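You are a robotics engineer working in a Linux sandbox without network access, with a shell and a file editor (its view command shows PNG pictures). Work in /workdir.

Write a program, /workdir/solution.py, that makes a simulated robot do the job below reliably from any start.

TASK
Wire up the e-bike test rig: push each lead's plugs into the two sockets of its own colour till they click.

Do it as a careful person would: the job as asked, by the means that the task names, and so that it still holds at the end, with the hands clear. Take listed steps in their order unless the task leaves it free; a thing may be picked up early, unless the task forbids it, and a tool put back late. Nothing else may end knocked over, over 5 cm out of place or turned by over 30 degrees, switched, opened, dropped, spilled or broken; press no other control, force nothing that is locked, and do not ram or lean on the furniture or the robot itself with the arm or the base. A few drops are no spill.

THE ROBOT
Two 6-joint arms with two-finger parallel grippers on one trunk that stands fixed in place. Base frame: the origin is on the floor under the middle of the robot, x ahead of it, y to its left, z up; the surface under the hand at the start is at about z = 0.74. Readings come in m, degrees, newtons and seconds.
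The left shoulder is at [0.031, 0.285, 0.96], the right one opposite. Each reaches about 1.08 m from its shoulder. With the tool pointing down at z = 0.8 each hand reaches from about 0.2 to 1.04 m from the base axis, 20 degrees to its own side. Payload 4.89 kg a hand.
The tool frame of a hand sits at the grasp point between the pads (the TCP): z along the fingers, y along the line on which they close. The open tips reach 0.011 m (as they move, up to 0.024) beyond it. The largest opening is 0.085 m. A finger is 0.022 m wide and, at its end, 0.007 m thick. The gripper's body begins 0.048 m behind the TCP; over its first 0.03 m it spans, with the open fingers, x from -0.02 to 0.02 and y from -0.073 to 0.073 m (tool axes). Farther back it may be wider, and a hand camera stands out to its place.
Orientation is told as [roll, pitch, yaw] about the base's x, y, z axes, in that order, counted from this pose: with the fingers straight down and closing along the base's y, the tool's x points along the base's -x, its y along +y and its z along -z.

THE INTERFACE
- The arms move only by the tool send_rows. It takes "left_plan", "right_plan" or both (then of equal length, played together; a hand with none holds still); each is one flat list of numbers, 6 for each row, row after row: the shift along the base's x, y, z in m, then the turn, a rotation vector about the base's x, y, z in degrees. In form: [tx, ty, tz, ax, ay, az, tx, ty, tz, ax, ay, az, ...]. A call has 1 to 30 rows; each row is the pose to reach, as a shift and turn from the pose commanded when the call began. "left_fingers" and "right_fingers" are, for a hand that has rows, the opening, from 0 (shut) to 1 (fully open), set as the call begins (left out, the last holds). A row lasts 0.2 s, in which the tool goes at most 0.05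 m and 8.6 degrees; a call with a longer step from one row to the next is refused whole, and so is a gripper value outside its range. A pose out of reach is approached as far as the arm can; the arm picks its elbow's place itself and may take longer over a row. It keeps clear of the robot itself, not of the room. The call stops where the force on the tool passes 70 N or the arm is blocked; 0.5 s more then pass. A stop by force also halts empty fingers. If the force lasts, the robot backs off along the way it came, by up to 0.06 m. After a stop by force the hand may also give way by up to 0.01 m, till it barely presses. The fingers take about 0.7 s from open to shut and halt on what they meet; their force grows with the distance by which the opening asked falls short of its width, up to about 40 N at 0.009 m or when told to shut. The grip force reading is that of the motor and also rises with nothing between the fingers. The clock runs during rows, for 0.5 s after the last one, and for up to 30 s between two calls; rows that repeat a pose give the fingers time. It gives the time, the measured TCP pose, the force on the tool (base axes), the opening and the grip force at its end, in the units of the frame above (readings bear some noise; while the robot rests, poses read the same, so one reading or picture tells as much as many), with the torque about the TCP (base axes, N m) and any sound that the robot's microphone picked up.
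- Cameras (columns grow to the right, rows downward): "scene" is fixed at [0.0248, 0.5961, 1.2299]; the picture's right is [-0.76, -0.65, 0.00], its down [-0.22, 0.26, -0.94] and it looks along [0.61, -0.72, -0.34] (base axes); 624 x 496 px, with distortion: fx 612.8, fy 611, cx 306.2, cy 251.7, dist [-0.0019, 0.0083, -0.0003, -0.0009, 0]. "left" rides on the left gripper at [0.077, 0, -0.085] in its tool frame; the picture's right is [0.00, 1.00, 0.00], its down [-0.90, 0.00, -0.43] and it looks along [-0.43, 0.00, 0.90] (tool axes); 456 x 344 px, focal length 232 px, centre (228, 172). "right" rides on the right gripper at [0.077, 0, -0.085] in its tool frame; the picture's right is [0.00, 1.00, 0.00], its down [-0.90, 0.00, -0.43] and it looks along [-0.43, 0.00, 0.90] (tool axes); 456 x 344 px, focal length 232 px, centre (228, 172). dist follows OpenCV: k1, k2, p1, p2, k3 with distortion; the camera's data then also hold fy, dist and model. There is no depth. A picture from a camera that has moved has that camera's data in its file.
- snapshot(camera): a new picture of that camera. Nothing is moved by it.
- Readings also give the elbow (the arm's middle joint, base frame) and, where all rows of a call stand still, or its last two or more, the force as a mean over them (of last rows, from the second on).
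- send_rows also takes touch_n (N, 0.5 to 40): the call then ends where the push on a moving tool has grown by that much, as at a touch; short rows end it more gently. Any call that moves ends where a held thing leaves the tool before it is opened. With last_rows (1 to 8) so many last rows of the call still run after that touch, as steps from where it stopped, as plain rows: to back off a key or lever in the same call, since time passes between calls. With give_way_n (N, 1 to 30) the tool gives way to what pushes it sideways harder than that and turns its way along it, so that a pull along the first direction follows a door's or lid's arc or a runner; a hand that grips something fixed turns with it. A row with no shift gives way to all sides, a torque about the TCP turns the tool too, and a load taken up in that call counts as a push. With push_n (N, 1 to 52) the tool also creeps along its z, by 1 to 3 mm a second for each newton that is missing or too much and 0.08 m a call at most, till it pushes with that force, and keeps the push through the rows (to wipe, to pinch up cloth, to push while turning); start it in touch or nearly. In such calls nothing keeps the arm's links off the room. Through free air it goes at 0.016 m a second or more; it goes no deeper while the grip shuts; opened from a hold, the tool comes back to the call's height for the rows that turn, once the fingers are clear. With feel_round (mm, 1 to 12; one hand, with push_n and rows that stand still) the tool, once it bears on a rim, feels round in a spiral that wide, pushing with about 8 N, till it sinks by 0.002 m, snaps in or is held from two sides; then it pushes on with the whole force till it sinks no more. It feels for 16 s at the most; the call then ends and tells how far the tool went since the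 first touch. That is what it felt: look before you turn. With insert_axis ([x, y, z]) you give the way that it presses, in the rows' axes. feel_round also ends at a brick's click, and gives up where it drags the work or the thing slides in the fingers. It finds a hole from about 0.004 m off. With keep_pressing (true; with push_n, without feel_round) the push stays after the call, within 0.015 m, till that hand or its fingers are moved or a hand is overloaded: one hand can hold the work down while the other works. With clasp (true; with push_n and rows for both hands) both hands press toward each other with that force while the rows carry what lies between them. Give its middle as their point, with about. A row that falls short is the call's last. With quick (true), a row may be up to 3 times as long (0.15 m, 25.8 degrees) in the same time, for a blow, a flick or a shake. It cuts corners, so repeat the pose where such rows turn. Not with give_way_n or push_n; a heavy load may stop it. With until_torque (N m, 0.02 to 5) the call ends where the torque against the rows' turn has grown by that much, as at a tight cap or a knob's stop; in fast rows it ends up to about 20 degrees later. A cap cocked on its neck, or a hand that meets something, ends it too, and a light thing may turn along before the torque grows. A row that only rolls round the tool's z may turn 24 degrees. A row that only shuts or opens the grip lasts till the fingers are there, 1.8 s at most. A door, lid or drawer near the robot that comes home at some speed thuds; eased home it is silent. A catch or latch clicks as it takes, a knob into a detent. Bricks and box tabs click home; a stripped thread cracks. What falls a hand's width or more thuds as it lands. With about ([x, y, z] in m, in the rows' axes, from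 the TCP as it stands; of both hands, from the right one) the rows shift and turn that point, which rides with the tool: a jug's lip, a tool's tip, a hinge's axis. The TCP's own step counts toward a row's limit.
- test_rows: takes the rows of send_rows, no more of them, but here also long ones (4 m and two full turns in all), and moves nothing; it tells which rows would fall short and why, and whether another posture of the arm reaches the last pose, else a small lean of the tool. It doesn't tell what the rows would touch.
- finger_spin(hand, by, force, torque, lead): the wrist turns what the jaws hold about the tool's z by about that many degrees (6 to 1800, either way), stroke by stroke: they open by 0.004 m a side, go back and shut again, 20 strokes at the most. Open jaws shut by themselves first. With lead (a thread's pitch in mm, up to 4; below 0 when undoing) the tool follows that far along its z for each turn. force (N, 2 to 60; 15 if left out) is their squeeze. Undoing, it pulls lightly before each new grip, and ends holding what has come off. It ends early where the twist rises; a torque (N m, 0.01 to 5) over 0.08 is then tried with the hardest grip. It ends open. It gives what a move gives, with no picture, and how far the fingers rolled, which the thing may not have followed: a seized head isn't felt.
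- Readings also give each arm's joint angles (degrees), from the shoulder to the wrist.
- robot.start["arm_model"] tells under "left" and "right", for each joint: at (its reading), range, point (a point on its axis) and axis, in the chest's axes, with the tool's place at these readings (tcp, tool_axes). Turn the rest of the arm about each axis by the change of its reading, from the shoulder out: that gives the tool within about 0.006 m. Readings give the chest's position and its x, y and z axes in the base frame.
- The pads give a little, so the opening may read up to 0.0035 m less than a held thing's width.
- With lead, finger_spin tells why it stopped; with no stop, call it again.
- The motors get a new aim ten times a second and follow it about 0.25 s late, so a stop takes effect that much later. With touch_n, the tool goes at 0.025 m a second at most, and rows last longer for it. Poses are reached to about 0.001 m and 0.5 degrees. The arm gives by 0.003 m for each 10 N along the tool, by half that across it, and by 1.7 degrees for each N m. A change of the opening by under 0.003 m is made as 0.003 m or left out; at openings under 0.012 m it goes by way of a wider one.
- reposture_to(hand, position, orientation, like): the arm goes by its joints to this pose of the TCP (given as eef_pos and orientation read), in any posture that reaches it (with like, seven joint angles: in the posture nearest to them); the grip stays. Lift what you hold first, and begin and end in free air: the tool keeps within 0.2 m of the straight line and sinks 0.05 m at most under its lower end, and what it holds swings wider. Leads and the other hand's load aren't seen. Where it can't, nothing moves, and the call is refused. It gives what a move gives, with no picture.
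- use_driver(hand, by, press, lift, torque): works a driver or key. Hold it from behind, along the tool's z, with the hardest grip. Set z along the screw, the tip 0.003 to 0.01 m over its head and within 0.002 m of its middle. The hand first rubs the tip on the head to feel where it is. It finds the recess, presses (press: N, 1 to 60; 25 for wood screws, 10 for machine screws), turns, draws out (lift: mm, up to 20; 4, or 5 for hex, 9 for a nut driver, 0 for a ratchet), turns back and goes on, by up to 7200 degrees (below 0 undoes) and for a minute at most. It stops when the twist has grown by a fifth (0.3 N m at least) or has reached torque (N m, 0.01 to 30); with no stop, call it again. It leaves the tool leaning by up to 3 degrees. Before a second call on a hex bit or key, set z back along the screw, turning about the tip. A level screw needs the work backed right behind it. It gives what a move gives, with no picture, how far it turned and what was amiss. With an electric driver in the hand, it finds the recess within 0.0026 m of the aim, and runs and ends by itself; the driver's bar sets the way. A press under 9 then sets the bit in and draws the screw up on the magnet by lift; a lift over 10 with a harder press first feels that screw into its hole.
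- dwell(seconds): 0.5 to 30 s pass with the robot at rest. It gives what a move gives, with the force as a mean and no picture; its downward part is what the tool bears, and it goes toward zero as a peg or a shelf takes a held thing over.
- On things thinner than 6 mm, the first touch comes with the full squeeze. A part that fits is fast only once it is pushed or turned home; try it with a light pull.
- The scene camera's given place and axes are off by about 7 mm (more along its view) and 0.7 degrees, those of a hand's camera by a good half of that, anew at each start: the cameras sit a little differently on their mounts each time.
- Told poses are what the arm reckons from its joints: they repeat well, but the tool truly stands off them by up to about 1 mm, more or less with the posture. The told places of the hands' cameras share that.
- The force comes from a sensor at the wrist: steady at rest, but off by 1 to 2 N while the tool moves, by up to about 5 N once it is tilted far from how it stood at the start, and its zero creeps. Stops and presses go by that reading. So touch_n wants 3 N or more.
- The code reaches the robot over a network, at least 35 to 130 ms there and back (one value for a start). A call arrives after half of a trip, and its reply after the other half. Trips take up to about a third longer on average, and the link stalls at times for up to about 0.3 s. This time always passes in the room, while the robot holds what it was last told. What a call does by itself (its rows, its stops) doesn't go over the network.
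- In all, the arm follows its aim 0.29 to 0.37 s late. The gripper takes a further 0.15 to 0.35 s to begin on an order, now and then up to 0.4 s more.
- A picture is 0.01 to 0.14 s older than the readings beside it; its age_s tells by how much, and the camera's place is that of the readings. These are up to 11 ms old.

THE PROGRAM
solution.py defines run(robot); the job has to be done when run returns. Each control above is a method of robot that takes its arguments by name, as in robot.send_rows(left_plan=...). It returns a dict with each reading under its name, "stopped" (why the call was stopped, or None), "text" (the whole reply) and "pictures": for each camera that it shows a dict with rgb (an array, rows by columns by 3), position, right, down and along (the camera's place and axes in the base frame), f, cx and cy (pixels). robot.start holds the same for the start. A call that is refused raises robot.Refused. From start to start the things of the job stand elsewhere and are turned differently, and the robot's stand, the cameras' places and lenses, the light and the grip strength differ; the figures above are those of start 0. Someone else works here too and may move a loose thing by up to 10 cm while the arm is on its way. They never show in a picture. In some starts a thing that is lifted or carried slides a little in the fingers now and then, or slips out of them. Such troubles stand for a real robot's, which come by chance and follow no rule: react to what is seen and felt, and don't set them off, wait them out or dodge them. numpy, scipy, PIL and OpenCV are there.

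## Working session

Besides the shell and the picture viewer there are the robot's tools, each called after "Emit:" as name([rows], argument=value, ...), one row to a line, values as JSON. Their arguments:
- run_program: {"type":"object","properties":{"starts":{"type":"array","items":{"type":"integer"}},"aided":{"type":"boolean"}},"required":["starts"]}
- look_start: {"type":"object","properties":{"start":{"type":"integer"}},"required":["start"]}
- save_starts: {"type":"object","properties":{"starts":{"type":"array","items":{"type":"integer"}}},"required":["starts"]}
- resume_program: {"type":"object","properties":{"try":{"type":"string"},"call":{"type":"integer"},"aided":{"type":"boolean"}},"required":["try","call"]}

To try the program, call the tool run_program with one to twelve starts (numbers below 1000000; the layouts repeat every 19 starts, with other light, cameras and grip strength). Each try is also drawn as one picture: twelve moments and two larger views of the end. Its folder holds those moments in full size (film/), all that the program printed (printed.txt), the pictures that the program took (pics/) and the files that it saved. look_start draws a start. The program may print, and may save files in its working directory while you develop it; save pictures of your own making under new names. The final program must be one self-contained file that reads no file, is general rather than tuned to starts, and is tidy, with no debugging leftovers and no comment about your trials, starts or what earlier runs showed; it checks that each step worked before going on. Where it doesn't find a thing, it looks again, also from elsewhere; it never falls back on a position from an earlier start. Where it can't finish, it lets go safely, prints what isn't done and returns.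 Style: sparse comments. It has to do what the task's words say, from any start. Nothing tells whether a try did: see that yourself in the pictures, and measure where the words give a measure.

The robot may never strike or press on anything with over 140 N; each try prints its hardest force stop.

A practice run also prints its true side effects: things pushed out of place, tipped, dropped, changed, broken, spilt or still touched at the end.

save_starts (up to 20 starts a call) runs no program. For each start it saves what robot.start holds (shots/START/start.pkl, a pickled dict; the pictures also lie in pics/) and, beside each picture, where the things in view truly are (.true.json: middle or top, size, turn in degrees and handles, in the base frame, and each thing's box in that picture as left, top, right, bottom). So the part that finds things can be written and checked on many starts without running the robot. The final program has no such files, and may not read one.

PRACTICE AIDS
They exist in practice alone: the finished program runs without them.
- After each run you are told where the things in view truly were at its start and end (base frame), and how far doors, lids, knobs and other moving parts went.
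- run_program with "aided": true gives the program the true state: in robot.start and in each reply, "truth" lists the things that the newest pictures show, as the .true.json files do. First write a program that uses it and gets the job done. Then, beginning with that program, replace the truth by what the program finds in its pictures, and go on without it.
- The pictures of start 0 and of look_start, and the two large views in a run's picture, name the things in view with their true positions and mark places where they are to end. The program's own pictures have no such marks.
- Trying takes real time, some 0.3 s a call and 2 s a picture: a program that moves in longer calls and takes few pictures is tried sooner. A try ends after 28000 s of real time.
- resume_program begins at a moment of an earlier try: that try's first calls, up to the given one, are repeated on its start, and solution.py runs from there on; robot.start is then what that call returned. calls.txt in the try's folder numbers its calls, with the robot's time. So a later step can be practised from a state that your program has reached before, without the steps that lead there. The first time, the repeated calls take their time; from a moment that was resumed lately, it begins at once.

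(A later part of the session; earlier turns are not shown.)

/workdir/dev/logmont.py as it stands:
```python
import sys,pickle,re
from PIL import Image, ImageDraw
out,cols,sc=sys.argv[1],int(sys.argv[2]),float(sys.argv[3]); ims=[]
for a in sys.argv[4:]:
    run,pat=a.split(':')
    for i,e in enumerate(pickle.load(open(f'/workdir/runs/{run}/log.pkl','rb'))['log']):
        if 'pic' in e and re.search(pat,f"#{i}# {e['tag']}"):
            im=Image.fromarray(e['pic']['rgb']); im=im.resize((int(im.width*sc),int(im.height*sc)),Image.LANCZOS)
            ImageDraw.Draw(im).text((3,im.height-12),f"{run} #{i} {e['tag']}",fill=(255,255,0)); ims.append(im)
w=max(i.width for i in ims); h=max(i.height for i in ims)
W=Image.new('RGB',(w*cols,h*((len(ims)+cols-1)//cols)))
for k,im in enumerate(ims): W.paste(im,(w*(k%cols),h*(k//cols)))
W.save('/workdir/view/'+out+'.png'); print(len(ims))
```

Emit:
run_program(starts=[32,36,28,34,37,30,33,35,19,20,22,26], aided=true)

```text
start 32: the program ran to its end; ended at 640 s after 348 calls; force stops 0; side effects: none; picture: runs/015_start32/film.png
truly, at the start (base frame, m): red lead middle [0.889, 0.103, 0.743]; red plug middle [0.938, 0.019, 0.746], turned -162.0 degrees; red plug middle [0.898, 0.007, 0.746], turned -162.0 degrees; purple lead middle [0.807, 0.074, 0.743]; purple plug middle [0.829, -0.023, 0.746], turned -178.0 degrees; purple plug middle [0.789, -0.019, 0.746], turned -178.0 degrees; green lead middle [0.621, 0.084, 0.744]; green plug middle [0.618, -0.007, 0.746], turned 175.0 degrees; green plug middle [0.576, -0.004, 0.746], turned 175.0 degrees; blue lead middle [0.74, 0.073, 0.743]; blue plug middle [0.744, -0.022, 0.746], turned 171.0 degrees; blue plug middle [0.706, -0.019, 0.746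], turned 170.0 degrees; white lead middle [0.644, 0.16, 0.743]; white plug middle [0.671, 0.067, 0.746], turned -176.0 degrees; white plug middle [0.629, 0.064, 0.746], turned -177.0 degrees; yellow lead middle [0.515, 0.076, 0.743]
truly, at the end (base frame, m): red lead middle [0.866, 0.037, 0.772]; red plug middle [0.97, -0.039, 0.78], turned -179.0 degrees; red plug middle [0.76, -0.039, 0.78], turned 180.0 degrees; purple lead middle [0.808, 0.041, 0.761]; purple plug middle [0.901, -0.038, 0.78], turned 177.0 degrees; purple plug middle [0.728, -0.039, 0.78], turned 180.0 degrees; green lead middle [0.755, 0.044, 0.766]; green plug middle [0.83, -0.039, 0.78], turned -179.0 degrees; green plug middle [0.664, -0.039, 0.78], turned 180.0 degrees; blue lead middle [0.614, 0.047, 0.77]; blue plug middle [0.696, -0.039, 0.78], turned -180.0 degrees; blue plug middle [0.53, -0.039, 0.78], turned 180.0 degrees; white lead middle [0.546, 0.044, 0.766]; white plug middle [0.632, -0.039, 0.78], turned -180.0 degrees; white plug middle [0.46, -0.039, 0.78], turned 180.0 degrees; yellow lead middle [0.495, 0.036, 0.767]
#78 call 348 t640 real 1505 seated 12
All twelve plugs are in.

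start 36: the program ran to its end; ended at 617 s after 337 calls; force stops 0; side effects: none; picture: runs/015_start36/film.png
truly, at the start (base frame, m): red lead middle [0.827, 0.117, 0.743]; red plug middle [0.866, 0.028, 0.746], turned -169.0 degrees; red plug middle [0.825, 0.02, 0.746], turned -169.0 degrees; purple lead middle [0.699, 0.187, 0.743]; purple plug middle [0.722, 0.093, 0.746], turned -179.0 degrees; purple plug middle [0.68, 0.092, 0.746], turned -179.0 degrees; green lead middle [0.552, 0.068, 0.743]; green plug middle [0.531, -0.027, 0.746], turned 155.0 degrees; green plug middle [0.493, -0.009, 0.746], turned 155.0 degrees; blue lead middle [0.647, 0.079, 0.743]; blue plug middle [0.656, -0.019, 0.746], turned 169.0 degrees; blue plug middle [0.615, -0.011, 0.746], turned 169.0 degrees; white lead middle [0.402, 0.13, 0.743]; white plug middle [0.42, 0.043, 0.746], turned -165.0 degrees; white plug middle [0.379, 0.033, 0.746], turned -165.0 degrees; yellow lead middle [0.374, 0.193, 0.743]
truly, at the end (base frame, m): red lead middle [0.765, 0.038, 0.77]; red plug middle [0.869, -0.038, 0.78], turned -178.0 degrees; red plug middle [0.66, -0.039, 0.78], turned 179.0 degrees; purple lead middle [0.714, 0.045, 0.766]; purple plug middle [0.8, -0.039, 0.78], turned -180.0 degrees; purple plug middle [0.628, -0.039, 0.78], turned 180.0 degrees; green lead middle [0.65, 0.045, 0.768]; green plug middle [0.73, -0.039, 0.78], turned -180.0 degrees; green plug middle [0.564, -0.039, 0.78], turned 180.0 degrees; blue lead middle [0.511, 0.046, 0.768]; blue plug middle [0.596, -0.039, 0.78], turned -179.0 degrees; blue plug middle [0.43, -0.039, 0.78], turned 179.0 degrees; white lead middle [0.453, 0.044, 0.769]; white plug middle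 [0.532, -0.039, 0.78], turned -180.0 degrees; white plug middle [0.36, -0.039, 0.78], turned 180.0 degrees; yellow lead middle [0.395, 0.037, 0.772]
#78 call 337 t617 real 1469 seated 12
All twelve plugs are in.

start 28: the program ran to its end; ended at 676 s after 378 calls; force stops 0; side effects: none; picture: runs/015_start28/film.png
truly, at the start (base frame, m): red lead middle [0.791, 0.226, 0.743]; red plug middle [0.88, 0.187, 0.746], turned -126.0 degrees; red plug middle [0.855, 0.153, 0.746], turned -126.0 degrees; purple lead middle [0.713, 0.201, 0.743]; purple plug middle [0.773, 0.125, 0.746], turned -154.0 degrees; purple plug middle [0.735, 0.107, 0.746], turned -154.0 degrees; green lead middle [0.555, 0.023, 0.743]; green plug middle [0.636, -0.031, 0.746], turned -136.0 degrees; green plug middle [0.606, -0.06, 0.746], turned -136.0 degrees; blue lead middle [0.632, 0.101, 0.743]; blue plug middle [0.697, 0.029, 0.746], turned -150.0 degrees; blue plug middle [0.661, 0.009, 0.746], turned -150.0 degrees; white lead middle [0.51, -0.05, 0.743]; white plug middle [0.574, -0.123, 0.746], turned -151.0 degrees; white plug middle [0.538, -0.143, 0.746], turned -151.0 degrees; yellow lead middle [0.345, -0.05, 0.741]
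truly, at the end (base frame, m): red lead middle [0.798, 0.144, 0.77]; red plug middle [0.925, 0.163, 0.78], turned -134.0 degrees; red plug middle [0.777, 0.015, 0.78], turned -136.0 degrees; purple lead middle [0.756, 0.112, 0.765]; purple plug middle [0.876, 0.114, 0.78], turned -135.0 degrees; purple plug middle [0.754, -0.007, 0.78], turned -135.0 degrees; green lead middle [0.708, 0.066, 0.771]; green plug middle [0.826, 0.064, 0.78], turned -135.0 degrees; green plug middle [0.709, -0.053, 0.78], turned -135.0 degrees; blue lead middle [0.613, -0.029, 0.767]; blue plug middle [0.732, -0.03, 0.78], turned -135.0 degrees; blue plug middle [0.614, -0.147, 0.78], turned -135.0 degrees; white lead middle [0.564, -0.088, 0.764]; white plug middle [0.686, -0.076, 0.78], turned -134.0 degrees; white plug middle [0.565, -0.197, 0.78], turned -135.0 degrees; yellow lead middle [0.541, -0.115, 0.768]
#90 call 378 t676 real 1602 seated 12
All twelve plugs are in.

start 34: the program ran to its end; ended at 679 s after 367 calls; force stops 0; side effects: none; picture: runs/015_start34/film.png
truly, at the start (base frame, m): red lead middle [0.861, 0.024, 0.743]; red plug middle [0.911, -0.06, 0.746], turned -162.0 degrees; red plug middle [0.871, -0.072, 0.746], turned -162.0 degrees; purple lead middle [0.748, 0.085, 0.743]; purple plug middle [0.81, 0.01, 0.746], turned -153.0 degrees; purple plug middle [0.773, -0.009, 0.746], turned -153.0 degrees; green lead middle [0.629, 0.095, 0.743]; green plug middle [0.614, -0.001, 0.746], turned 159.0 degrees; green plug middle [0.575, 0.014, 0.746], turned 159.0 degrees; blue lead middle [0.694, 0.018, 0.743]; blue plug middle [0.691, -0.079, 0.746], turned 166.0 degrees; blue plug middle [0.65, -0.069, 0.746], turned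 166.0 degrees; white lead middle [0.488, 0.116, 0.744]; white plug middle [0.486, 0.018, 0.747], turned 168.0 degrees; white plug middle [0.446, 0.029, 0.746], turned 166.0 degrees; yellow lead middle [0.493, 0.019, 0.743]
truly, at the end (base frame, m): red lead middle [0.81, -0.012, 0.771]; red plug middle [0.919, -0.088, 0.78], turned -177.0 degrees; red plug middle [0.71, -0.088, 0.779], turned 179.0 degrees; purple lead middle [0.773, -0.01, 0.766]; purple plug middle [0.85, -0.089, 0.78], turned -180.0 degrees; purple plug middle [0.678, -0.089, 0.78], turned 179.0 degrees; green lead middle [0.697, -0.004, 0.772]; green plug middle [0.78, -0.089, 0.78], turned -180.0 degrees; green plug middle [0.614, -0.089, 0.78], turned -179.0 degrees; blue lead middle [0.562, -0.004, 0.767]; blue plug middle [0.646, -0.089, 0.78], turned -180.0 degrees; blue plug middle [0.48, -0.089, 0.78], turned 180.0 degrees; white lead middle [0.498, -0.016, 0.774]; white plug middle [0.41, -0.089, 0.78], turned 179.0 degrees; white plug middle [0.582, -0.089, 0.78], turned -179.0 degrees; yellow lead middle [0.445, -0.016, 0.761]
#84 call 367 t679 real 1614 seated 12
All twelve plugs are in.

start 37: the program ran to its end; ended at 658 s after 355 calls; force stops 0; side effects: none; picture: runs/015_start37/film.png
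truly, at the start (base frame, m): red lead middle [0.74, 0.286, 0.743]; red plug middle [0.819, 0.229, 0.746], turned -139.0 degrees; red plug middle [0.788, 0.201, 0.746], turned -139.0 degrees; purple lead middle [0.751, 0.136, 0.743]; purple plug middle [0.847, 0.12, 0.746], turned -112.0 degrees; purple plug middle [0.831, 0.081, 0.746], turned -112.0 degrees; green lead middle [0.614, 0.009, 0.743]; green plug middle [0.667, -0.072, 0.746], turned -159.0 degrees; green plug middle [0.628, -0.087, 0.746], turned -159.0 degrees; blue lead middle [0.65, 0.111, 0.743]; blue plug middle [0.744, 0.088, 0.746], turned -117.0 degrees; blue plug middle [0.725, 0.05, 0.746], turned -117.0 degrees; white lead middle [0.487, -0.077, 0.743]; white plug middle [0.58, -0.104, 0.746], turned -119.0 degrees; white plug middle [0.56, -0.141, 0.746], turned -119.0 degrees; yellow lead middle [0.439, -0.154, 0.743]
truly, at the end (base frame, m): red lead middle [0.794, 0.138, 0.769]; red plug middle [0.925, 0.163, 0.78], turned -134.0 degrees; red plug middle [0.777, 0.015, 0.78], turned -135.0 degrees; purple lead middle [0.766, 0.115, 0.764]; purple plug middle [0.876, 0.114, 0.78], turned -135.0 degrees; purple plug middle [0.754, -0.007, 0.78], turned -136.0 degrees; green lead middle [0.708, 0.066, 0.769]; green plug middle [0.826, 0.064, 0.78], turned -135.0 degrees; green plug middle [0.709, -0.053, 0.779], turned -135.0 degrees; blue lead middle [0.621, -0.026, 0.76]; blue plug middle [0.731, -0.03, 0.78], turned -134.0 degrees; blue plug middle [0.614, -0.147, 0.78], turned -136.0 degrees; white lead middle [0.563, -0.088, 0.766]; white plug middle [0.686, -0.076, 0.78], turned -134.0 degrees; white plug middle [0.565, -0.197, 0.78], turned -135.0 degrees; yellow lead middle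 [0.541, -0.115, 0.77]
#84 call 355 t658 real 1632 seated 12
All twelve plugs are in.

start 30: the program ran to its end; ended at 698 s after 361 calls; force stops 0; side effects: none; picture: runs/015_start30/film.png
truly, at the start (base frame, m): red lead middle [0.876, 0.094, 0.743]; red plug middle [0.875, -0.004, 0.746], turned 167.0 degrees; red plug middle [0.834, 0.006, 0.746], turned 167.0 degrees; purple lead middle [0.743, 0.133, 0.743]; purple plug middle [0.746, 0.036, 0.746], turned 169.0 degrees; purple plug middle [0.705, 0.044, 0.746], turned 169.0 degrees; green lead middle [0.509, 0.126, 0.744]; green plug middle [0.56, 0.046, 0.746], turned -162.0 degrees; green plug middle [0.521, 0.027, 0.747], turned -164.0 degrees; blue lead middle [0.643, 0.087, 0.743]; blue plug middle [0.657, -0.009, 0.746], turned 176.0 degrees; blue plug middle [0.615, -0.006, 0.746], turned 176.0 degrees; white lead middle [0.471, 0.12, 0.745]; white plug middle [0.441, 0.025, 0.746], turned 152.0 degrees; white plug middle [0.401, 0.052, 0.746], turned 147.0 degrees; yellow lead middle [0.282, 0.168, 0.743]
truly, at the end (base frame, m): red lead middle [0.766, 0.037, 0.768]; red plug middle [0.87, -0.039, 0.78], turned -179.0 degrees; red plug middle [0.66, -0.039, 0.78], turned 179.0 degrees; purple lead middle [0.711, 0.044, 0.763]; purple plug middle [0.8, -0.039, 0.78], turned -179.0 degrees; purple plug middle [0.628, -0.039, 0.78], turned 180.0 degrees; green lead middle [0.646, 0.046, 0.769]; green plug middle [0.73, -0.039, 0.78], turned -180.0 degrees; green plug middle [0.564, -0.039, 0.78], turned 180.0 degrees; blue lead middle [0.514, 0.046, 0.766]; blue plug middle [0.596, -0.039, 0.779], turned -179.0 degrees; blue plug middle [0.43, -0.039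, 0.78], turned 179.0 degrees; white lead middle [0.447, 0.044, 0.763]; white plug middle [0.532, -0.039, 0.78], turned -179.0 degrees; white plug middle [0.361, -0.038, 0.779], turned 178.0 degrees; yellow lead middle [0.395, 0.038, 0.768]
#78 call 361 t698 real 1693 seated 12
All twelve plugs are in.

start 33: the program ran to its end; ended at 628 s after 358 calls; force stops 0; side effects: none; picture: runs/015_start33/film.png
truly, at the start (base frame, m): red lead middle [0.921, 0.185, 0.743]; red plug middle [0.931, 0.088, 0.746], turned 173.0 degrees; red plug middle [0.889, 0.093, 0.746], turned 173.0 degrees; purple lead middle [0.797, 0.154, 0.743]; purple plug middle [0.796, 0.057, 0.746], turned 166.0 degrees; purple plug middle [0.755, 0.066, 0.746], turned 166.0 degrees; green lead middle [0.555, 0.153, 0.743]; green plug middle [0.618, 0.079, 0.746], turned -152.0 degrees; green plug middle [0.581, 0.059, 0.746], turned -152.0 degrees; blue lead middle [0.715, 0.15, 0.743]; blue plug middle [0.706, 0.053, 0.746], turned 162.0 degrees; blue plug middle [0.666, 0.066, 0.746], turned 162.0 degrees; white lead middle [0.531, 0.188, 0.745]; white plug middle [0.509, 0.092, 0.747], turned 156.0 degrees; white plug middle [0.469, 0.113, 0.746], turned 153.0 degrees; yellow lead middle [0.428, 0.185, 0.743]
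truly, at the end (base frame, m): red lead middle [0.816, 0.087, 0.769]; red plug middle [0.92, 0.011, 0.78], turned -179.0 degrees; red plug middle [0.71, 0.011, 0.78], turned 179.0 degrees; purple lead middle [0.764, 0.095, 0.765]; purple plug middle [0.85, 0.011, 0.78], turned -179.0 degrees; purple plug middle [0.678, 0.011, 0.78], turned 180.0 degrees; green lead middle [0.698, 0.096, 0.768]; green plug middle [0.78, 0.011, 0.78], turned -179.0 degrees; green plug middle [0.614, 0.011, 0.78], turned 179.0 degrees; blue lead middle [0.564, 0.097, 0.771]; blue plug middle [0.646, 0.011, 0.78], turned 179.0 degrees; blue plug middle [0.48, 0.011, 0.78], turned 180.0 degrees; white lead middle [0.496, 0.094, 0.764]; white plug middle [0.582, 0.011, 0.78], turned -179.0 degrees; white plug middle [0.41, 0.011, 0.78], turned 180.0 degrees; yellow lead middle [0.446, 0.087, 0.768]
#84 call 358 t628 real 1428 seated 12
All twelve plugs are in.

start 35: the program ran to its end; ended at 614 s after 333 calls; force stops 0; side effects: none; picture: runs/015_start35/film.png
truly, at the start (base frame, m): red lead middle [0.892, 0.106, 0.743]; red plug middle [0.881, 0.009, 0.746], turned 161.0 degrees; red plug middle [0.842, 0.023, 0.746], turned 161.0 degrees; purple lead middle [0.727, 0.178, 0.743]; purple plug middle [0.752, 0.084, 0.746], turned -177.0 degrees; purple plug middle [0.71, 0.082, 0.746], turned -177.0 degrees; green lead middle [0.535, 0.12, 0.743]; green plug middle [0.528, 0.023, 0.746], turned 164.0 degrees; green plug middle [0.488, 0.035, 0.746], turned 164.0 degrees; blue lead middle [0.649, 0.119, 0.743]; blue plug middle [0.647, 0.021, 0.746], turned 166.0 degrees; blue plug middle [0.606, 0.031, 0.746], turned 166.0 degrees; white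 lead middle [0.453, 0.164, 0.743]; white plug middle [0.44, 0.068, 0.746], turned 159.0 degrees; white plug middle [0.4, 0.083, 0.746], turned 159.0 degrees; yellow lead middle [0.332, 0.108, 0.743]
truly, at the end (base frame, m): red lead middle [0.766, 0.037, 0.768]; red plug middle [0.87, -0.039, 0.78], turned -180.0 degrees; red plug middle [0.66, -0.039, 0.78], turned 179.0 degrees; purple lead middle [0.713, 0.044, 0.764]; purple plug middle [0.8, -0.039, 0.78], turned -179.0 degrees; purple plug middle [0.628, -0.039, 0.78], turned 180.0 degrees; green lead middle [0.648, 0.046, 0.768]; green plug middle [0.73, -0.039, 0.78], turned -179.0 degrees; green plug middle [0.565, -0.039, 0.78], turned 178.0 degrees; blue lead middle [0.514, 0.047, 0.771]; blue plug middle [0.596, -0.039, 0.78], turned 180.0 degrees; blue plug middle [0.43, -0.039, 0.78], turned 180.0 degrees; white lead middle [0.446, 0.044, 0.765]; white plug middle [0.532, -0.039, 0.78], turned -179.0 degrees; white plug middle [0.36, -0.039, 0.78], turned 179.0 degrees; yellow lead middle [0.395, 0.037, 0.769]
#78 call 333 t614 real 1440 seated 12
All twelve plugs are in.

start 19: the program ran to its end; ended at 972 s after 546 calls; force stops 1, the hardest at 81 N; side effects: none; picture: runs/015_start19/film.png
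truly, at the start (base frame, m): red lead middle [0.914, 0.092, 0.743]; red plug middle [0.918, -0.005, 0.746], turned 169.0 degrees; red plug middle [0.876, 0.002, 0.746], turned 169.0 degrees; purple lead middle [0.818, 0.021, 0.743]; purple plug middle [0.854, -0.07, 0.746], turned -171.0 degrees; purple plug middle [0.812, -0.076, 0.746], turned -171.0 degrees; green lead middle [0.592, 0.032, 0.743]; green plug middle [0.611, -0.063, 0.746], turned 179.0 degrees; green plug middle [0.569, -0.062, 0.746], turned 179.0 degrees; blue lead middle [0.713, 0.044, 0.743]; blue plug middle [0.731, -0.052, 0.746], turned 178.0 degrees; blue plug middle [0.689, -0.051, 0.746], turned 178.0 degrees; white lead middle [0.475, 0.051, 0.743]; white plug middle [0.477, -0.046, 0.746], turned 169.0 degrees; white plug middle [0.436, -0.038, 0.746], turned 169.0 degrees; yellow lead middle [0.37, 0.059, 0.743]
truly, at the end (base frame, m): red lead middle [0.811, -0.012, 0.774]; red plug middle [0.92, -0.088, 0.781], turned 179.0 degrees; red plug middle [0.71, -0.089, 0.779], turned 179.0 degrees; purple lead middle [0.77, -0.025, 0.768]; purple plug middle [0.85, -0.089, 0.78], turned -24.0 degrees; purple plug middle [0.678, -0.089, 0.78], turned 180.0 degrees; green lead middle [0.697, -0.005, 0.764]; green plug middle [0.78, -0.089, 0.78], turned 180.0 degrees; green plug middle [0.614, -0.089, 0.78], turned 179.0 degrees; blue lead middle [0.564, -0.004, 0.765]; blue plug middle [0.646, -0.089, 0.78], turned 180.0 degrees; blue plug middle [0.48, -0.089, 0.78], turned 180.0 degrees; white lead middle [0.487, -0.013, 0.763]; white plug middle [0.582, -0.089, 0.78], turned 180.0 degrees; white plug middle [0.41, -0.089, 0.78], turned 180.0 degrees; yellow lead middle [0.449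, -0.014, 0.767]
#112 call 546 t972 real 2362 seated 12
All twelve plugs are in.

start 20: the program ran to its end; ended at 645 s after 355 calls; force stops 0; side effects: none; picture: runs/015_start20/film.png
truly, at the start (base frame, m): red lead middle [0.8, 0.1, 0.743]; red plug middle [0.854, 0.019, 0.746], turned -159.0 degrees; red plug middle [0.815, 0.004, 0.746], turned -159.0 degrees; purple lead middle [0.689, 0.187, 0.743]; purple plug middle [0.7, 0.09, 0.751], turned 177.0 degrees; purple plug middle [0.67, 0.094, 0.747], turned -180.0 degrees; green lead middle [0.54, 0.09, 0.743]; green plug middle [0.533, -0.007, 0.746], turned 164.0 degrees; green plug middle [0.493, 0.005, 0.746], turned 164.0 degrees; blue lead middle [0.682, 0.095, 0.743]; blue plug middle [0.664, 0.0, 0.746], turned 155.0 degrees; blue plug middle [0.624, 0.016, 0.746], turned 156.0 degrees; white lead middle [0.448, 0.156, 0.743]; white plug middle [0.438, 0.059, 0.746], turned 161.0 degrees; white plug middle [0.398, 0.072, 0.746], turned 161.0 degrees; yellow lead middle [0.291, 0.174, 0.743]
truly, at the end (base frame, m): red lead middle [0.766, 0.036, 0.766]; red plug middle [0.87, -0.039, 0.78], turned -179.0 degrees; red plug middle [0.66, -0.039, 0.78], turned 179.0 degrees; purple lead middle [0.714, 0.045, 0.767]; purple plug middle [0.8, -0.039, 0.78], turned -180.0 degrees; purple plug middle [0.628, -0.039, 0.78], turned 179.0 degrees; green lead middle [0.647, 0.046, 0.769]; green plug middle [0.73, -0.039, 0.78], turned -180.0 degrees; green plug middle [0.564, -0.039, 0.78], turned -180.0 degrees; blue lead middle [0.514, 0.045, 0.763]; blue plug middle [0.595, -0.039, 0.78], turned -178.0 degrees; blue plug middle [0.43, -0.039, 0.78], turned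 179.0 degrees; white lead middle [0.445, 0.044, 0.763]; white plug middle [0.532, -0.039, 0.779], turned -180.0 degrees; white plug middle [0.36, -0.039, 0.78], turned 179.0 degrees; yellow lead middle [0.396, 0.038, 0.773]
#84 call 355 t645 real 1632 seated 12
All twelve plugs are in.

start 22: the program ran to its end; ended at 576 s after 321 calls; force stops 0; side effects: none; picture: runs/015_start22/film.png
truly, at the start (base frame, m): red lead middle [0.764, 0.398, 0.743]; red plug middle [0.846, 0.346, 0.746], turned -135.0 degrees; red plug middle [0.816, 0.316, 0.746], turned -135.0 degrees; purple lead middle [0.681, 0.349, 0.743]; purple plug middle [0.73, 0.265, 0.746], turned -162.0 degrees; purple plug middle [0.69, 0.253, 0.746], turned -162.0 degrees; green lead middle [0.574, 0.103, 0.743]; green plug middle [0.664, 0.067, 0.746], turned -124.0 degrees; green plug middle [0.64, 0.032, 0.746], turned -124.0 degrees; blue lead middle [0.64, 0.199, 0.743]; blue plug middle [0.723, 0.149, 0.746], turned -134.0 degrees; blue plug middle [0.694, 0.119, 0.746], turned -134.0 degrees; white lead middle [0.448, 0.008, 0.743]; white plug middle [0.54, -0.022, 0.746], turned -121.0 degrees; white plug middle [0.519, -0.059, 0.746], turned -121.0 degrees; yellow lead middle [0.389, -0.076, 0.743]
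truly, at the end (base frame, m): red lead middle [0.763, 0.25, 0.771]; red plug middle [0.89, 0.27, 0.78], turned -135.0 degrees; red plug middle [0.742, 0.121, 0.78], turned -136.0 degrees; purple lead middle [0.72, 0.219, 0.767]; purple plug middle [0.84, 0.22, 0.78], turned -134.0 degrees; purple plug middle [0.719, 0.099, 0.78], turned -135.0 degrees; green lead middle [0.674, 0.172, 0.763]; green plug middle [0.791, 0.17, 0.78], turned -134.0 degrees; green plug middle [0.674, 0.054, 0.779], turned -137.0 degrees; blue lead middle [0.577, 0.078, 0.769]; blue plug middle [0.696, 0.076, 0.779], turned -135.0 degrees; blue plug middle [0.579, -0.041, 0.78], turned -135.0 degrees; white lead middle [0.529, 0.019, 0.765]; white plug middle [0.651, 0.03, 0.78], turned -134.0 degrees; white plug middle [0.529, -0.091, 0.78], turned -135.0 degrees; yellow lead middle [0.505, -0.009, 0.77]
#78 call 321 t576 real 1419 seated 12
All twelve plugs are in.

start 26: the program ran to its end; ended at 614 s after 356 calls; force stops 0; side effects: none; picture: runs/015_start26/film.png
truly, at the start (base frame, m): red lead middle [0.826, 0.308, 0.743]; red plug middle [0.89, 0.235, 0.746], turned -152.0 degrees; red plug middle [0.853, 0.215, 0.746], turned -152.0 degrees; purple lead middle [0.712, 0.248, 0.743]; purple plug middle [0.797, 0.201, 0.746], turned -131.0 degrees; purple plug middle [0.769, 0.17, 0.746], turned -131.0 degrees; green lead middle [0.594, 0.094, 0.743]; green plug middle [0.675, 0.042, 0.746], turned -135.0 degrees; green plug middle [0.646, 0.012, 0.746], turned -135.0 degrees; blue lead middle [0.662, 0.146, 0.743]; blue plug middle [0.756, 0.121, 0.746], turned -118.0 degrees; blue plug middle [0.737, 0.084, 0.746], turned -118.0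 degrees; white lead middle [0.492, 0.074, 0.743]; white plug middle [0.549, -0.004, 0.746], turned -156.0 degrees; white plug middle [0.511, -0.021, 0.746], turned -156.0 degrees; yellow lead middle [0.437, -0.007, 0.743]
truly, at the end (base frame, m): red lead middle [0.794, 0.21, 0.769]; red plug middle [0.925, 0.234, 0.78], turned -134.0 degrees; red plug middle [0.777, 0.086, 0.78], turned -135.0 degrees; purple lead middle [0.766, 0.186, 0.764]; purple plug middle [0.876, 0.185, 0.78], turned -135.0 degrees; purple plug middle [0.754, 0.063, 0.78], turned -136.0 degrees; green lead middle [0.708, 0.136, 0.769]; green plug middle [0.826, 0.135, 0.78], turned -135.0 degrees; green plug middle [0.709, 0.018, 0.78], turned -135.0 degrees; blue lead middle [0.613, 0.042, 0.764]; blue plug middle [0.731, 0.04, 0.78], turned -134.0 degrees; blue plug middle [0.614, -0.077, 0.78], turned -136.0 degrees; white lead middle [0.567, -0.007, 0.763]; white plug middle [0.686, -0.005, 0.78], turned -134.0 degrees; white plug middle [0.565, -0.126, 0.779], turned -137.0 degrees; yellow lead middle [0.535, -0.048, 0.771]
#78 call 356 t614 real 1502 seated 12
All twelve plugs are in.
```

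```bash
cd /workdir/dev; python odd.py '015_start*' | cut -c1-420
```

```text
===== 015_start19
#48 n 8; blu(59,54,6 -2/0 0.95) to -150; body 9.2 g plan 8.8 lean 35 open 19 cost 1.2; shift to [-19 117] turn -29 lift 30 grip at [ 61 162 2] r2 face -0 lean 0 open 17 exit [-80 -50] cost 6.3
#60 n 9; blu(-65,54,6 -32/0 0.96) to -150; body 3.4 w lean 35 open 19 entry [-16 -0] exit [-30 0] cost 3.4; !! t468 touch F [-0.3, 2.8, -1.3]
#66 n 9; blu(-64,55,6 -32/-3 0.94) to -150; body 7.3 w plan 3.1 lean 35 open 19 entry [-8 -0] exit [-20 0] cost 2.8; shift to [-44 100] turn -26 lift 20 grip at [-42 91 2] r2 face -32 lean 0 open 17 exit [-40 0] cost 2.3
#84 n 11; pur(241,19,7 42/1 0.85) to 220; body inf None plan 5.4 grip None; shift to [188 74] turn 2 lift 50 grip at [213 51 2] r2 face 42 lean 15 open 17 cost 1.8; !! t632 touch F [0.9, -4.0, -1.0]; !! t637 touch F [1.1, -4.7, -0.8]
#90 n 11; pur(242,17,12 55/-9 0.77) to 220; body inf None plan 7.7 grip None; shift to [198 81] turn -8 lift 48 grip at [208 42 20] r2 face 53 lean 15 open 17 low 12.8 cost 1.8; !! t676 touch F [0.6, -3.2, 1.2]; !! t681 touch F [2.0, -4.9, -0.3]; !! t685 touch F [0.2, -4.9, -0.6]; !! t690 touch F [1.3, -2.7, -0.2]
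#96 n 11; pur(248,19,15 57/-15 0.76) to 220; body inf None plan 11.1 grip None; shift to [208 160] turn 31 lift 50 grip at [214 43 25] r2 face 54 lean 15 open 17 low 17.0 cost 1.8; !! t730 touch F [-0.3, -1.7, 1.3]
#108 n 12; again -290 width 12.7; push | 19.6 15N | 19.4 26N; again -220 width 12.4; push | 19.3 16N | 19.0 23N | 18.3 30N; again -150 width 13.3; push | 19.3 12N | 19.0 21N | 17.1 27N; again -80 width 12.7; push | 19.8 14N | 19.5 23N | 18.4 28N; again -48 width 13.3; push | 19.8 15N | 19.5 24N | 18.6 27N; again -16 width 12.7; push | 19.5 14N | 19.4 20N | 19.0 28N; again 16 width 12.4; push | 19.3 14N | 19.5 20N | 1
===== 015_start20
#48 n 8; pur(-27,102,9 27/-4 0.70) to 220; body 13.5 plan 5.2 lean 15 open 19 low 1.1 cost 13.5; shift to [ 44 139] turn 29 lift 35 grip at [-52 151 10] r2 face 27 lean 30 open 11 low 2.3 cost 3.7; !! t411 touch F [-3.0, -1.9, -1.2]
#66 n 10; gre(-49,47,6 -11/0 0.94) to 150; body 12.5 b plan 9.0 lean 35 open 25 entry [-24 8] exit [-20 10] cost 4.5; shift to [ 33 108] turn 25 lift 48 grip at [-22 152 2] r2 face -16 lean 0 open 17 exit [-60 -20] cost 5.3
===== 015_start22
#60 n 10; blu(45,47,6 1/0 0.95) to -150; body 12.6 g plan 8.6 lean 35 open 25 entry [-20 -12] exit [-20 -10] cost 4.6; shift to [-27 106] turn -25 lift 48 grip at [ 40 162 2] r2 face 4 lean 0 open 17 exit [-70 20] cost 5.7
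===== 015_start26
#48 n 8; yel(-241,97,9 -23/-2 0.92) to -80; body 0.0 lean 15 open 25 low 1.5 cost 0.0; push | 22.6 24N; push | 22.4 10N | 22.4 21N | 21.1 26N | 18.6 27N | 16.6 30N | 13.7 32N | 11.4 32N | 9.8 36N | 9.6 43N; again -80 width 12.4; push | 18.5 16N | 16.9 19N | 14.1 19N snap | 13.6 30N
#60 n 10; gre(-23,57,7 0/-1 0.96) to 150; body 8.2 b plan 6.4 lean 15 open 19 cost 0.2; shift to [ 37 102] turn 21 lift 28 grip at [-19 147 2] r2 face -5 lean 15 open 17 exit [-0 50] cost 4.5; short 0.2 width 2.8
===== 015_start28
#42 n 7; gre(-24,109,9 -66/-6 0.96) to -16; body 11.4 plan 6.3 lean 15 open 19 low 1.0 cost 11.4; shift to [110 180] turn -2 lift 54 grip at [-24 109 9] r6 face 91 SKEW-23 lean 30 open 29 low 1.0 cost 2.4; !! t386 touch F [0.4, -0.8, -0.6]
#54 n 8; whi(-152,36,7 18/0 0.97) to -48; body 0.0 y lean 15 open 25 cost 0.0; bring failed at [-0.156 0.051 0.064] w 0.0
#78 n 11; gre(86,182,6 -102/0 0.94) to -16; body 0.0 lean 15 open 25 cost 0.0; bring failed at [0.097 0.179 0.048] w 0.0
===== 015_start30
#12 n 2; yel(-236,148,6 28/0 0.91) to -80; body 0.0 lean 15 open 25 cost 0.0; push | 24.1 27N; push | 21.3 12N | 21.2 18N | 21.1 27N | 19.9 34N | 17.9 37N | 15.3 39N | 12.7 39N | 9.3 38N; again -80 width 12.7; push | 18.2 13N | 17.4 19N | 16.4 25N | 13.7 26N | 12.1 30N snap | 10.8 37N
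#60 n 10; gre(-4,106,7 73/0 0.70) to 150; body 24.1 b plan 9.2 lean 15 open 19 entry [16 16] exit [10 20] cost 16.1; shift to [ 8 145] turn -14 lift 28 grip at [-90 134 2] r2 face 69 lean 15 open 11 entry [-20 16] exit [-20 40] cost 7.4; short 0.3 width 2.9
===== 015_start32
#30 n 5; yel(-178,35,7 29/0 0.89) to -80; body 0.0 lean 15 open 25 cost 0.0; !! t269 touch F [0.5, -0.6, 0.2]; push | 18.2 8N | 16.2 14N snap | 16.1 21N
#60 n 10; blu(25,36,7 -10/0 0.96) to -150; body 13.9 g plan 7.9 SKEW23 lean 25 open 29 entry [-8 -0] cost 5.9; shift to [-23 105] turn -21 lift 31 grip at [ 41 149 2] r2 face -3 lean 15 open 11 exit [-10 -50] cost 5.6
===== 015_start33
#60 n 10; blu(36,70,6 -18/-1 0.98) to -150; body 10.4 g plan 6.2 lean 15 open 19 entry [-8 -4] cost 2.4; shift to [-26 106] turn -25 lift 28 grip at [ 64 163 2] r2 face -17 lean 15 open 17 exit [-20 -50] cost 4.8; short 0.7 width 1.5; not taken, short 0.7
#66 n 10; blu(36,71,6 -17/0 0.98) to -150; body 9.3 g plan 6.9 lean 15 open 19 entry [-4 -4] exit [ -0 -10] cost 2.3; shift to [-27 105] turn -25 lift 30 grip at [ 67 174 2] r2 face -18 lean 0 open 17 exit [ -0 -50] cost 5.1; short 0.6 width 2.5
===== 015_start34
#60 n 10; whi(-184,103,10 -39/-10 0.93) to -48; body 11.4 plan 3.4 lean 15 open 19 low 2.8 cost 11.4; shift to [-246 154] turn -29 lift 33 grip at [-153 140 14] r2 face -40 lean 0 open 17 low 6.8 cost 1.9; !! t514 touch F [0.9, 0.1, 1.2]
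#66 n 10; whi(-244,153,9 -71/-1 0.90) to -220; body 0.0 lean 15 open 25 low 1.0 cost 0.0; push | 25.0 33N; push | 20.7 13N | 17.4 11N | 16.1 17N snap | 16.0 24N
#72 n 11; whi(-276,29,7 -12/-0 0.87) to -48; body inf None plan 7.9 grip None; shift to [-280 120] turn -54 lift 41 grip at [-258 112 2] r2 face -12 lean 0 open 11 exit [ -0 -30] cost 4.0; short 0.5 width 2.8
===== 015_start35
#60 n 10; blu(26,86,7 -15/-2 0.98) to -150; body 10.3 g plan 5.3 lean 15 open 19 entry [8 4] exit [-0 10] cost 2.3; shift to [-28 116] turn -21 lift 26 grip at [ 44 163 2] r2 face -13 lean 15 open 11 exit [ -0 -40] cost 4.0; short 0.2 width 2.3
===== 015_start36
#42 n 7; gre(-37,23,7 -35/0 0.78) to 150; body inf None plan 8.4 grip None; shift to [ 74 160] turn 119 lift 33 grip at [10 93 2] r2 face -33 lean 30 open 17 exit [-80 30] cost 5.1; short 0.4 width 2.4
===== 015_start37
#48 n 8; gre(-62,26,7 12/0 0.92) to 150; body inf None plan 11.6 grip None; shift to [-26 49] turn 14 lift 23 grip at [-74 85 2] r2 face 10 lean 15 open 17 cost 7.5
#66 n 10; gre(-25,49,7 28/0 0.93) to 150; body 10.6 b plan 8.1 lean 25 open 19 entry [-0 -0] cost 3.6; shift to [ 25 126] turn 29 lift 57 grip at [-77 158 2] r2 face 28 lean 0 open 17 cost 5.1
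```

```bash
cd /workdir/dev; sed -n '/^#72 /,$p' ../runs/015_start19/trace.txt | cut -c1-260; python logmont.py a 4 1.0 '015_start19:#(76|77|8[2-3]|8[6-9]|9[2-5]|10[01]|10[67])#'
```

```text
#72 call 297 t517 real 1220 seated 9
   blu(-75,83,6 -51/0 0.94) to -150 [p9 p13 b3] err [ 0.4 -0.3  0.6]
   body 0.5  grip at [-75.  83.   6.] r6 face -51 lean 25 open 25 low 0.6 entry None exit [-10.   0.] cost 0.5
   short 0.2 width 13.3
   pre held [ 0.5  0.  23.1] aside 0.2 up -1 true [ 1.4  0.2 23.4] tilt 90
   push | 20.0 16N  | 18.8 21N  | 14.9 17N snap | 14.4 24N 
#78 call 321 t560 real 1325 seated 10
   pur(182,28,7 9/0 0.94) to 48 [p4 p9] err [-0.3 -0.1  2.8]
   body 1.8 r grip at [182.  28.   7.] r6 face -14 SKEW-23 lean 25 open 29 low 0.6 entry None exit [-0.  0.] cost 1.8
   short 0.0 width 12.7
   pre held [ 0.1 -0.  22.7] aside -0.2 up -1 true [-0.5 -0.1 25.3] tilt 90
   push | 21.0 17N  | 17.0 16N snap | 16.8 23N 
#84 call 346 t603 real 1443 seated 11
   pur(241,19,7 42/1 0.85) to 220 [p-3] err [-1.1  0.2  1.8]
   body inf None plan 5.4 grip None
   shift to [188.  74.] turn 2 lift 50 grip at [213.  51.   2.] r2 face 42 lean 15 open 17 low 0.6 entry None exit [-0.  0.] cost 1.8
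   short 0.0 width 3.1
   !! t632 touch F [0.9, -4.0, -1.0]
   !! t637 touch F [1.1, -4.7, -0.8]
#90 call 368 t650 real 1596 seated 11
   pur(242,17,12 55/-9 0.77) to 220 [p-1] err [-2.9  1.7  3.6]
   body inf None plan 7.7 grip None
   shift to [198.  81.] turn -8 lift 48 grip at [208.  42.  20.] r2 face 53 lean 15 open 17 low 12.8 entry None exit [-0.  0.] cost 1.8
   short 0.7 width 3.1
   !! t676 touch F [0.6, -3.2, 1.2]
   !! t681 touch F [2.0, -4.9, -0.3]
   !! t685 touch F [0.2, -4.9, -0.6]
   !! t690 touch F [1.3, -2.7, -0.2]
#96 call 393 t703 real 1783 seated 11
   pur(248,19,15 57/-15 0.76) to 220 [p0] err [-4.8  3.2  5.5]
   body inf None plan 11.1 grip None
   shift to [208. 160.] turn 31 lift 50 grip at [214.  43.  25.] r2 face 54 lean 15 open 17 low 17.0 entry None exit [-0.  0.] cost 1.8
   short -0.1 width 3.1
   !! t730 touch F [-0.3, -1.7, 1.3]
#102 call 412 t745 real 1910 seated 11
   pur(231,171,12 91/-26 0.95) to 220 [p-5] err [-0.7 -0.9  1.1]
   body 0.0  grip at [231. 171.  12.] r6 face 91 lean 15 open 25 low 4.0 entry None exit [-0.  0.] cost 0.0
   short -0.4 width 12.7
   pre held [-1.1  0.  18.8] aside -0.5 up -1 true [-1.7  0.2 19.7] tilt 90
   push | 21.2 13N  | 20.1 18N  | 16.7 16N snap | 15.8 22N 
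#108 call 438 t789 real 2019 seated 12
   again -290 width 12.7
   push | 19.6 15N  | 19.4 26N 
   again -220 width 12.4
   push | 19.3 16N  | 19.0 23N  | 18.3 30N 
   again -150 width 13.3
   push | 19.3 12N  | 19.0 21N  | 17.1 27N 
   again -80 width 12.7
   push | 19.8 14N  | 19.5 23N  | 18.4 28N 
   again -48 width 13.3
   push | 19.8 15N  | 19.5 24N  | 18.6 27N 
   again -16 width 12.7
   push | 19.5 14N  | 19.4 20N  | 19.0 28N 
   again 16 width 12.4
   push | 19.3 14N  | 19.5 20N  | 19.0 28N 
   again 48 width 12.7
   push | 19.2 15N  | 19.2 21N  | 19.0 28N 
   again 80 width 12.7
   push | 19.0 13N  | 18.8 20N  | 18.5 27N 
   again 150 width 12.4
   push | 19.7 13N  | 19.6 18N  | 19.4 25N 
   again 290 width 13.3
   !! t960 stopped in row 2 (left hand): the force on the tool passed its limit at 81 N (the readings are from after the stop); the commanded pose is now the mea F [-6.8, 5.9, 1.0]
   push | 18.9 10N  | 18.8 17N  | 18.5 23N  | 15.3 11N  | 12.5 7N 
#112 call 546 t972 real 2362 seated 12
All twelve plugs are in.
16
```

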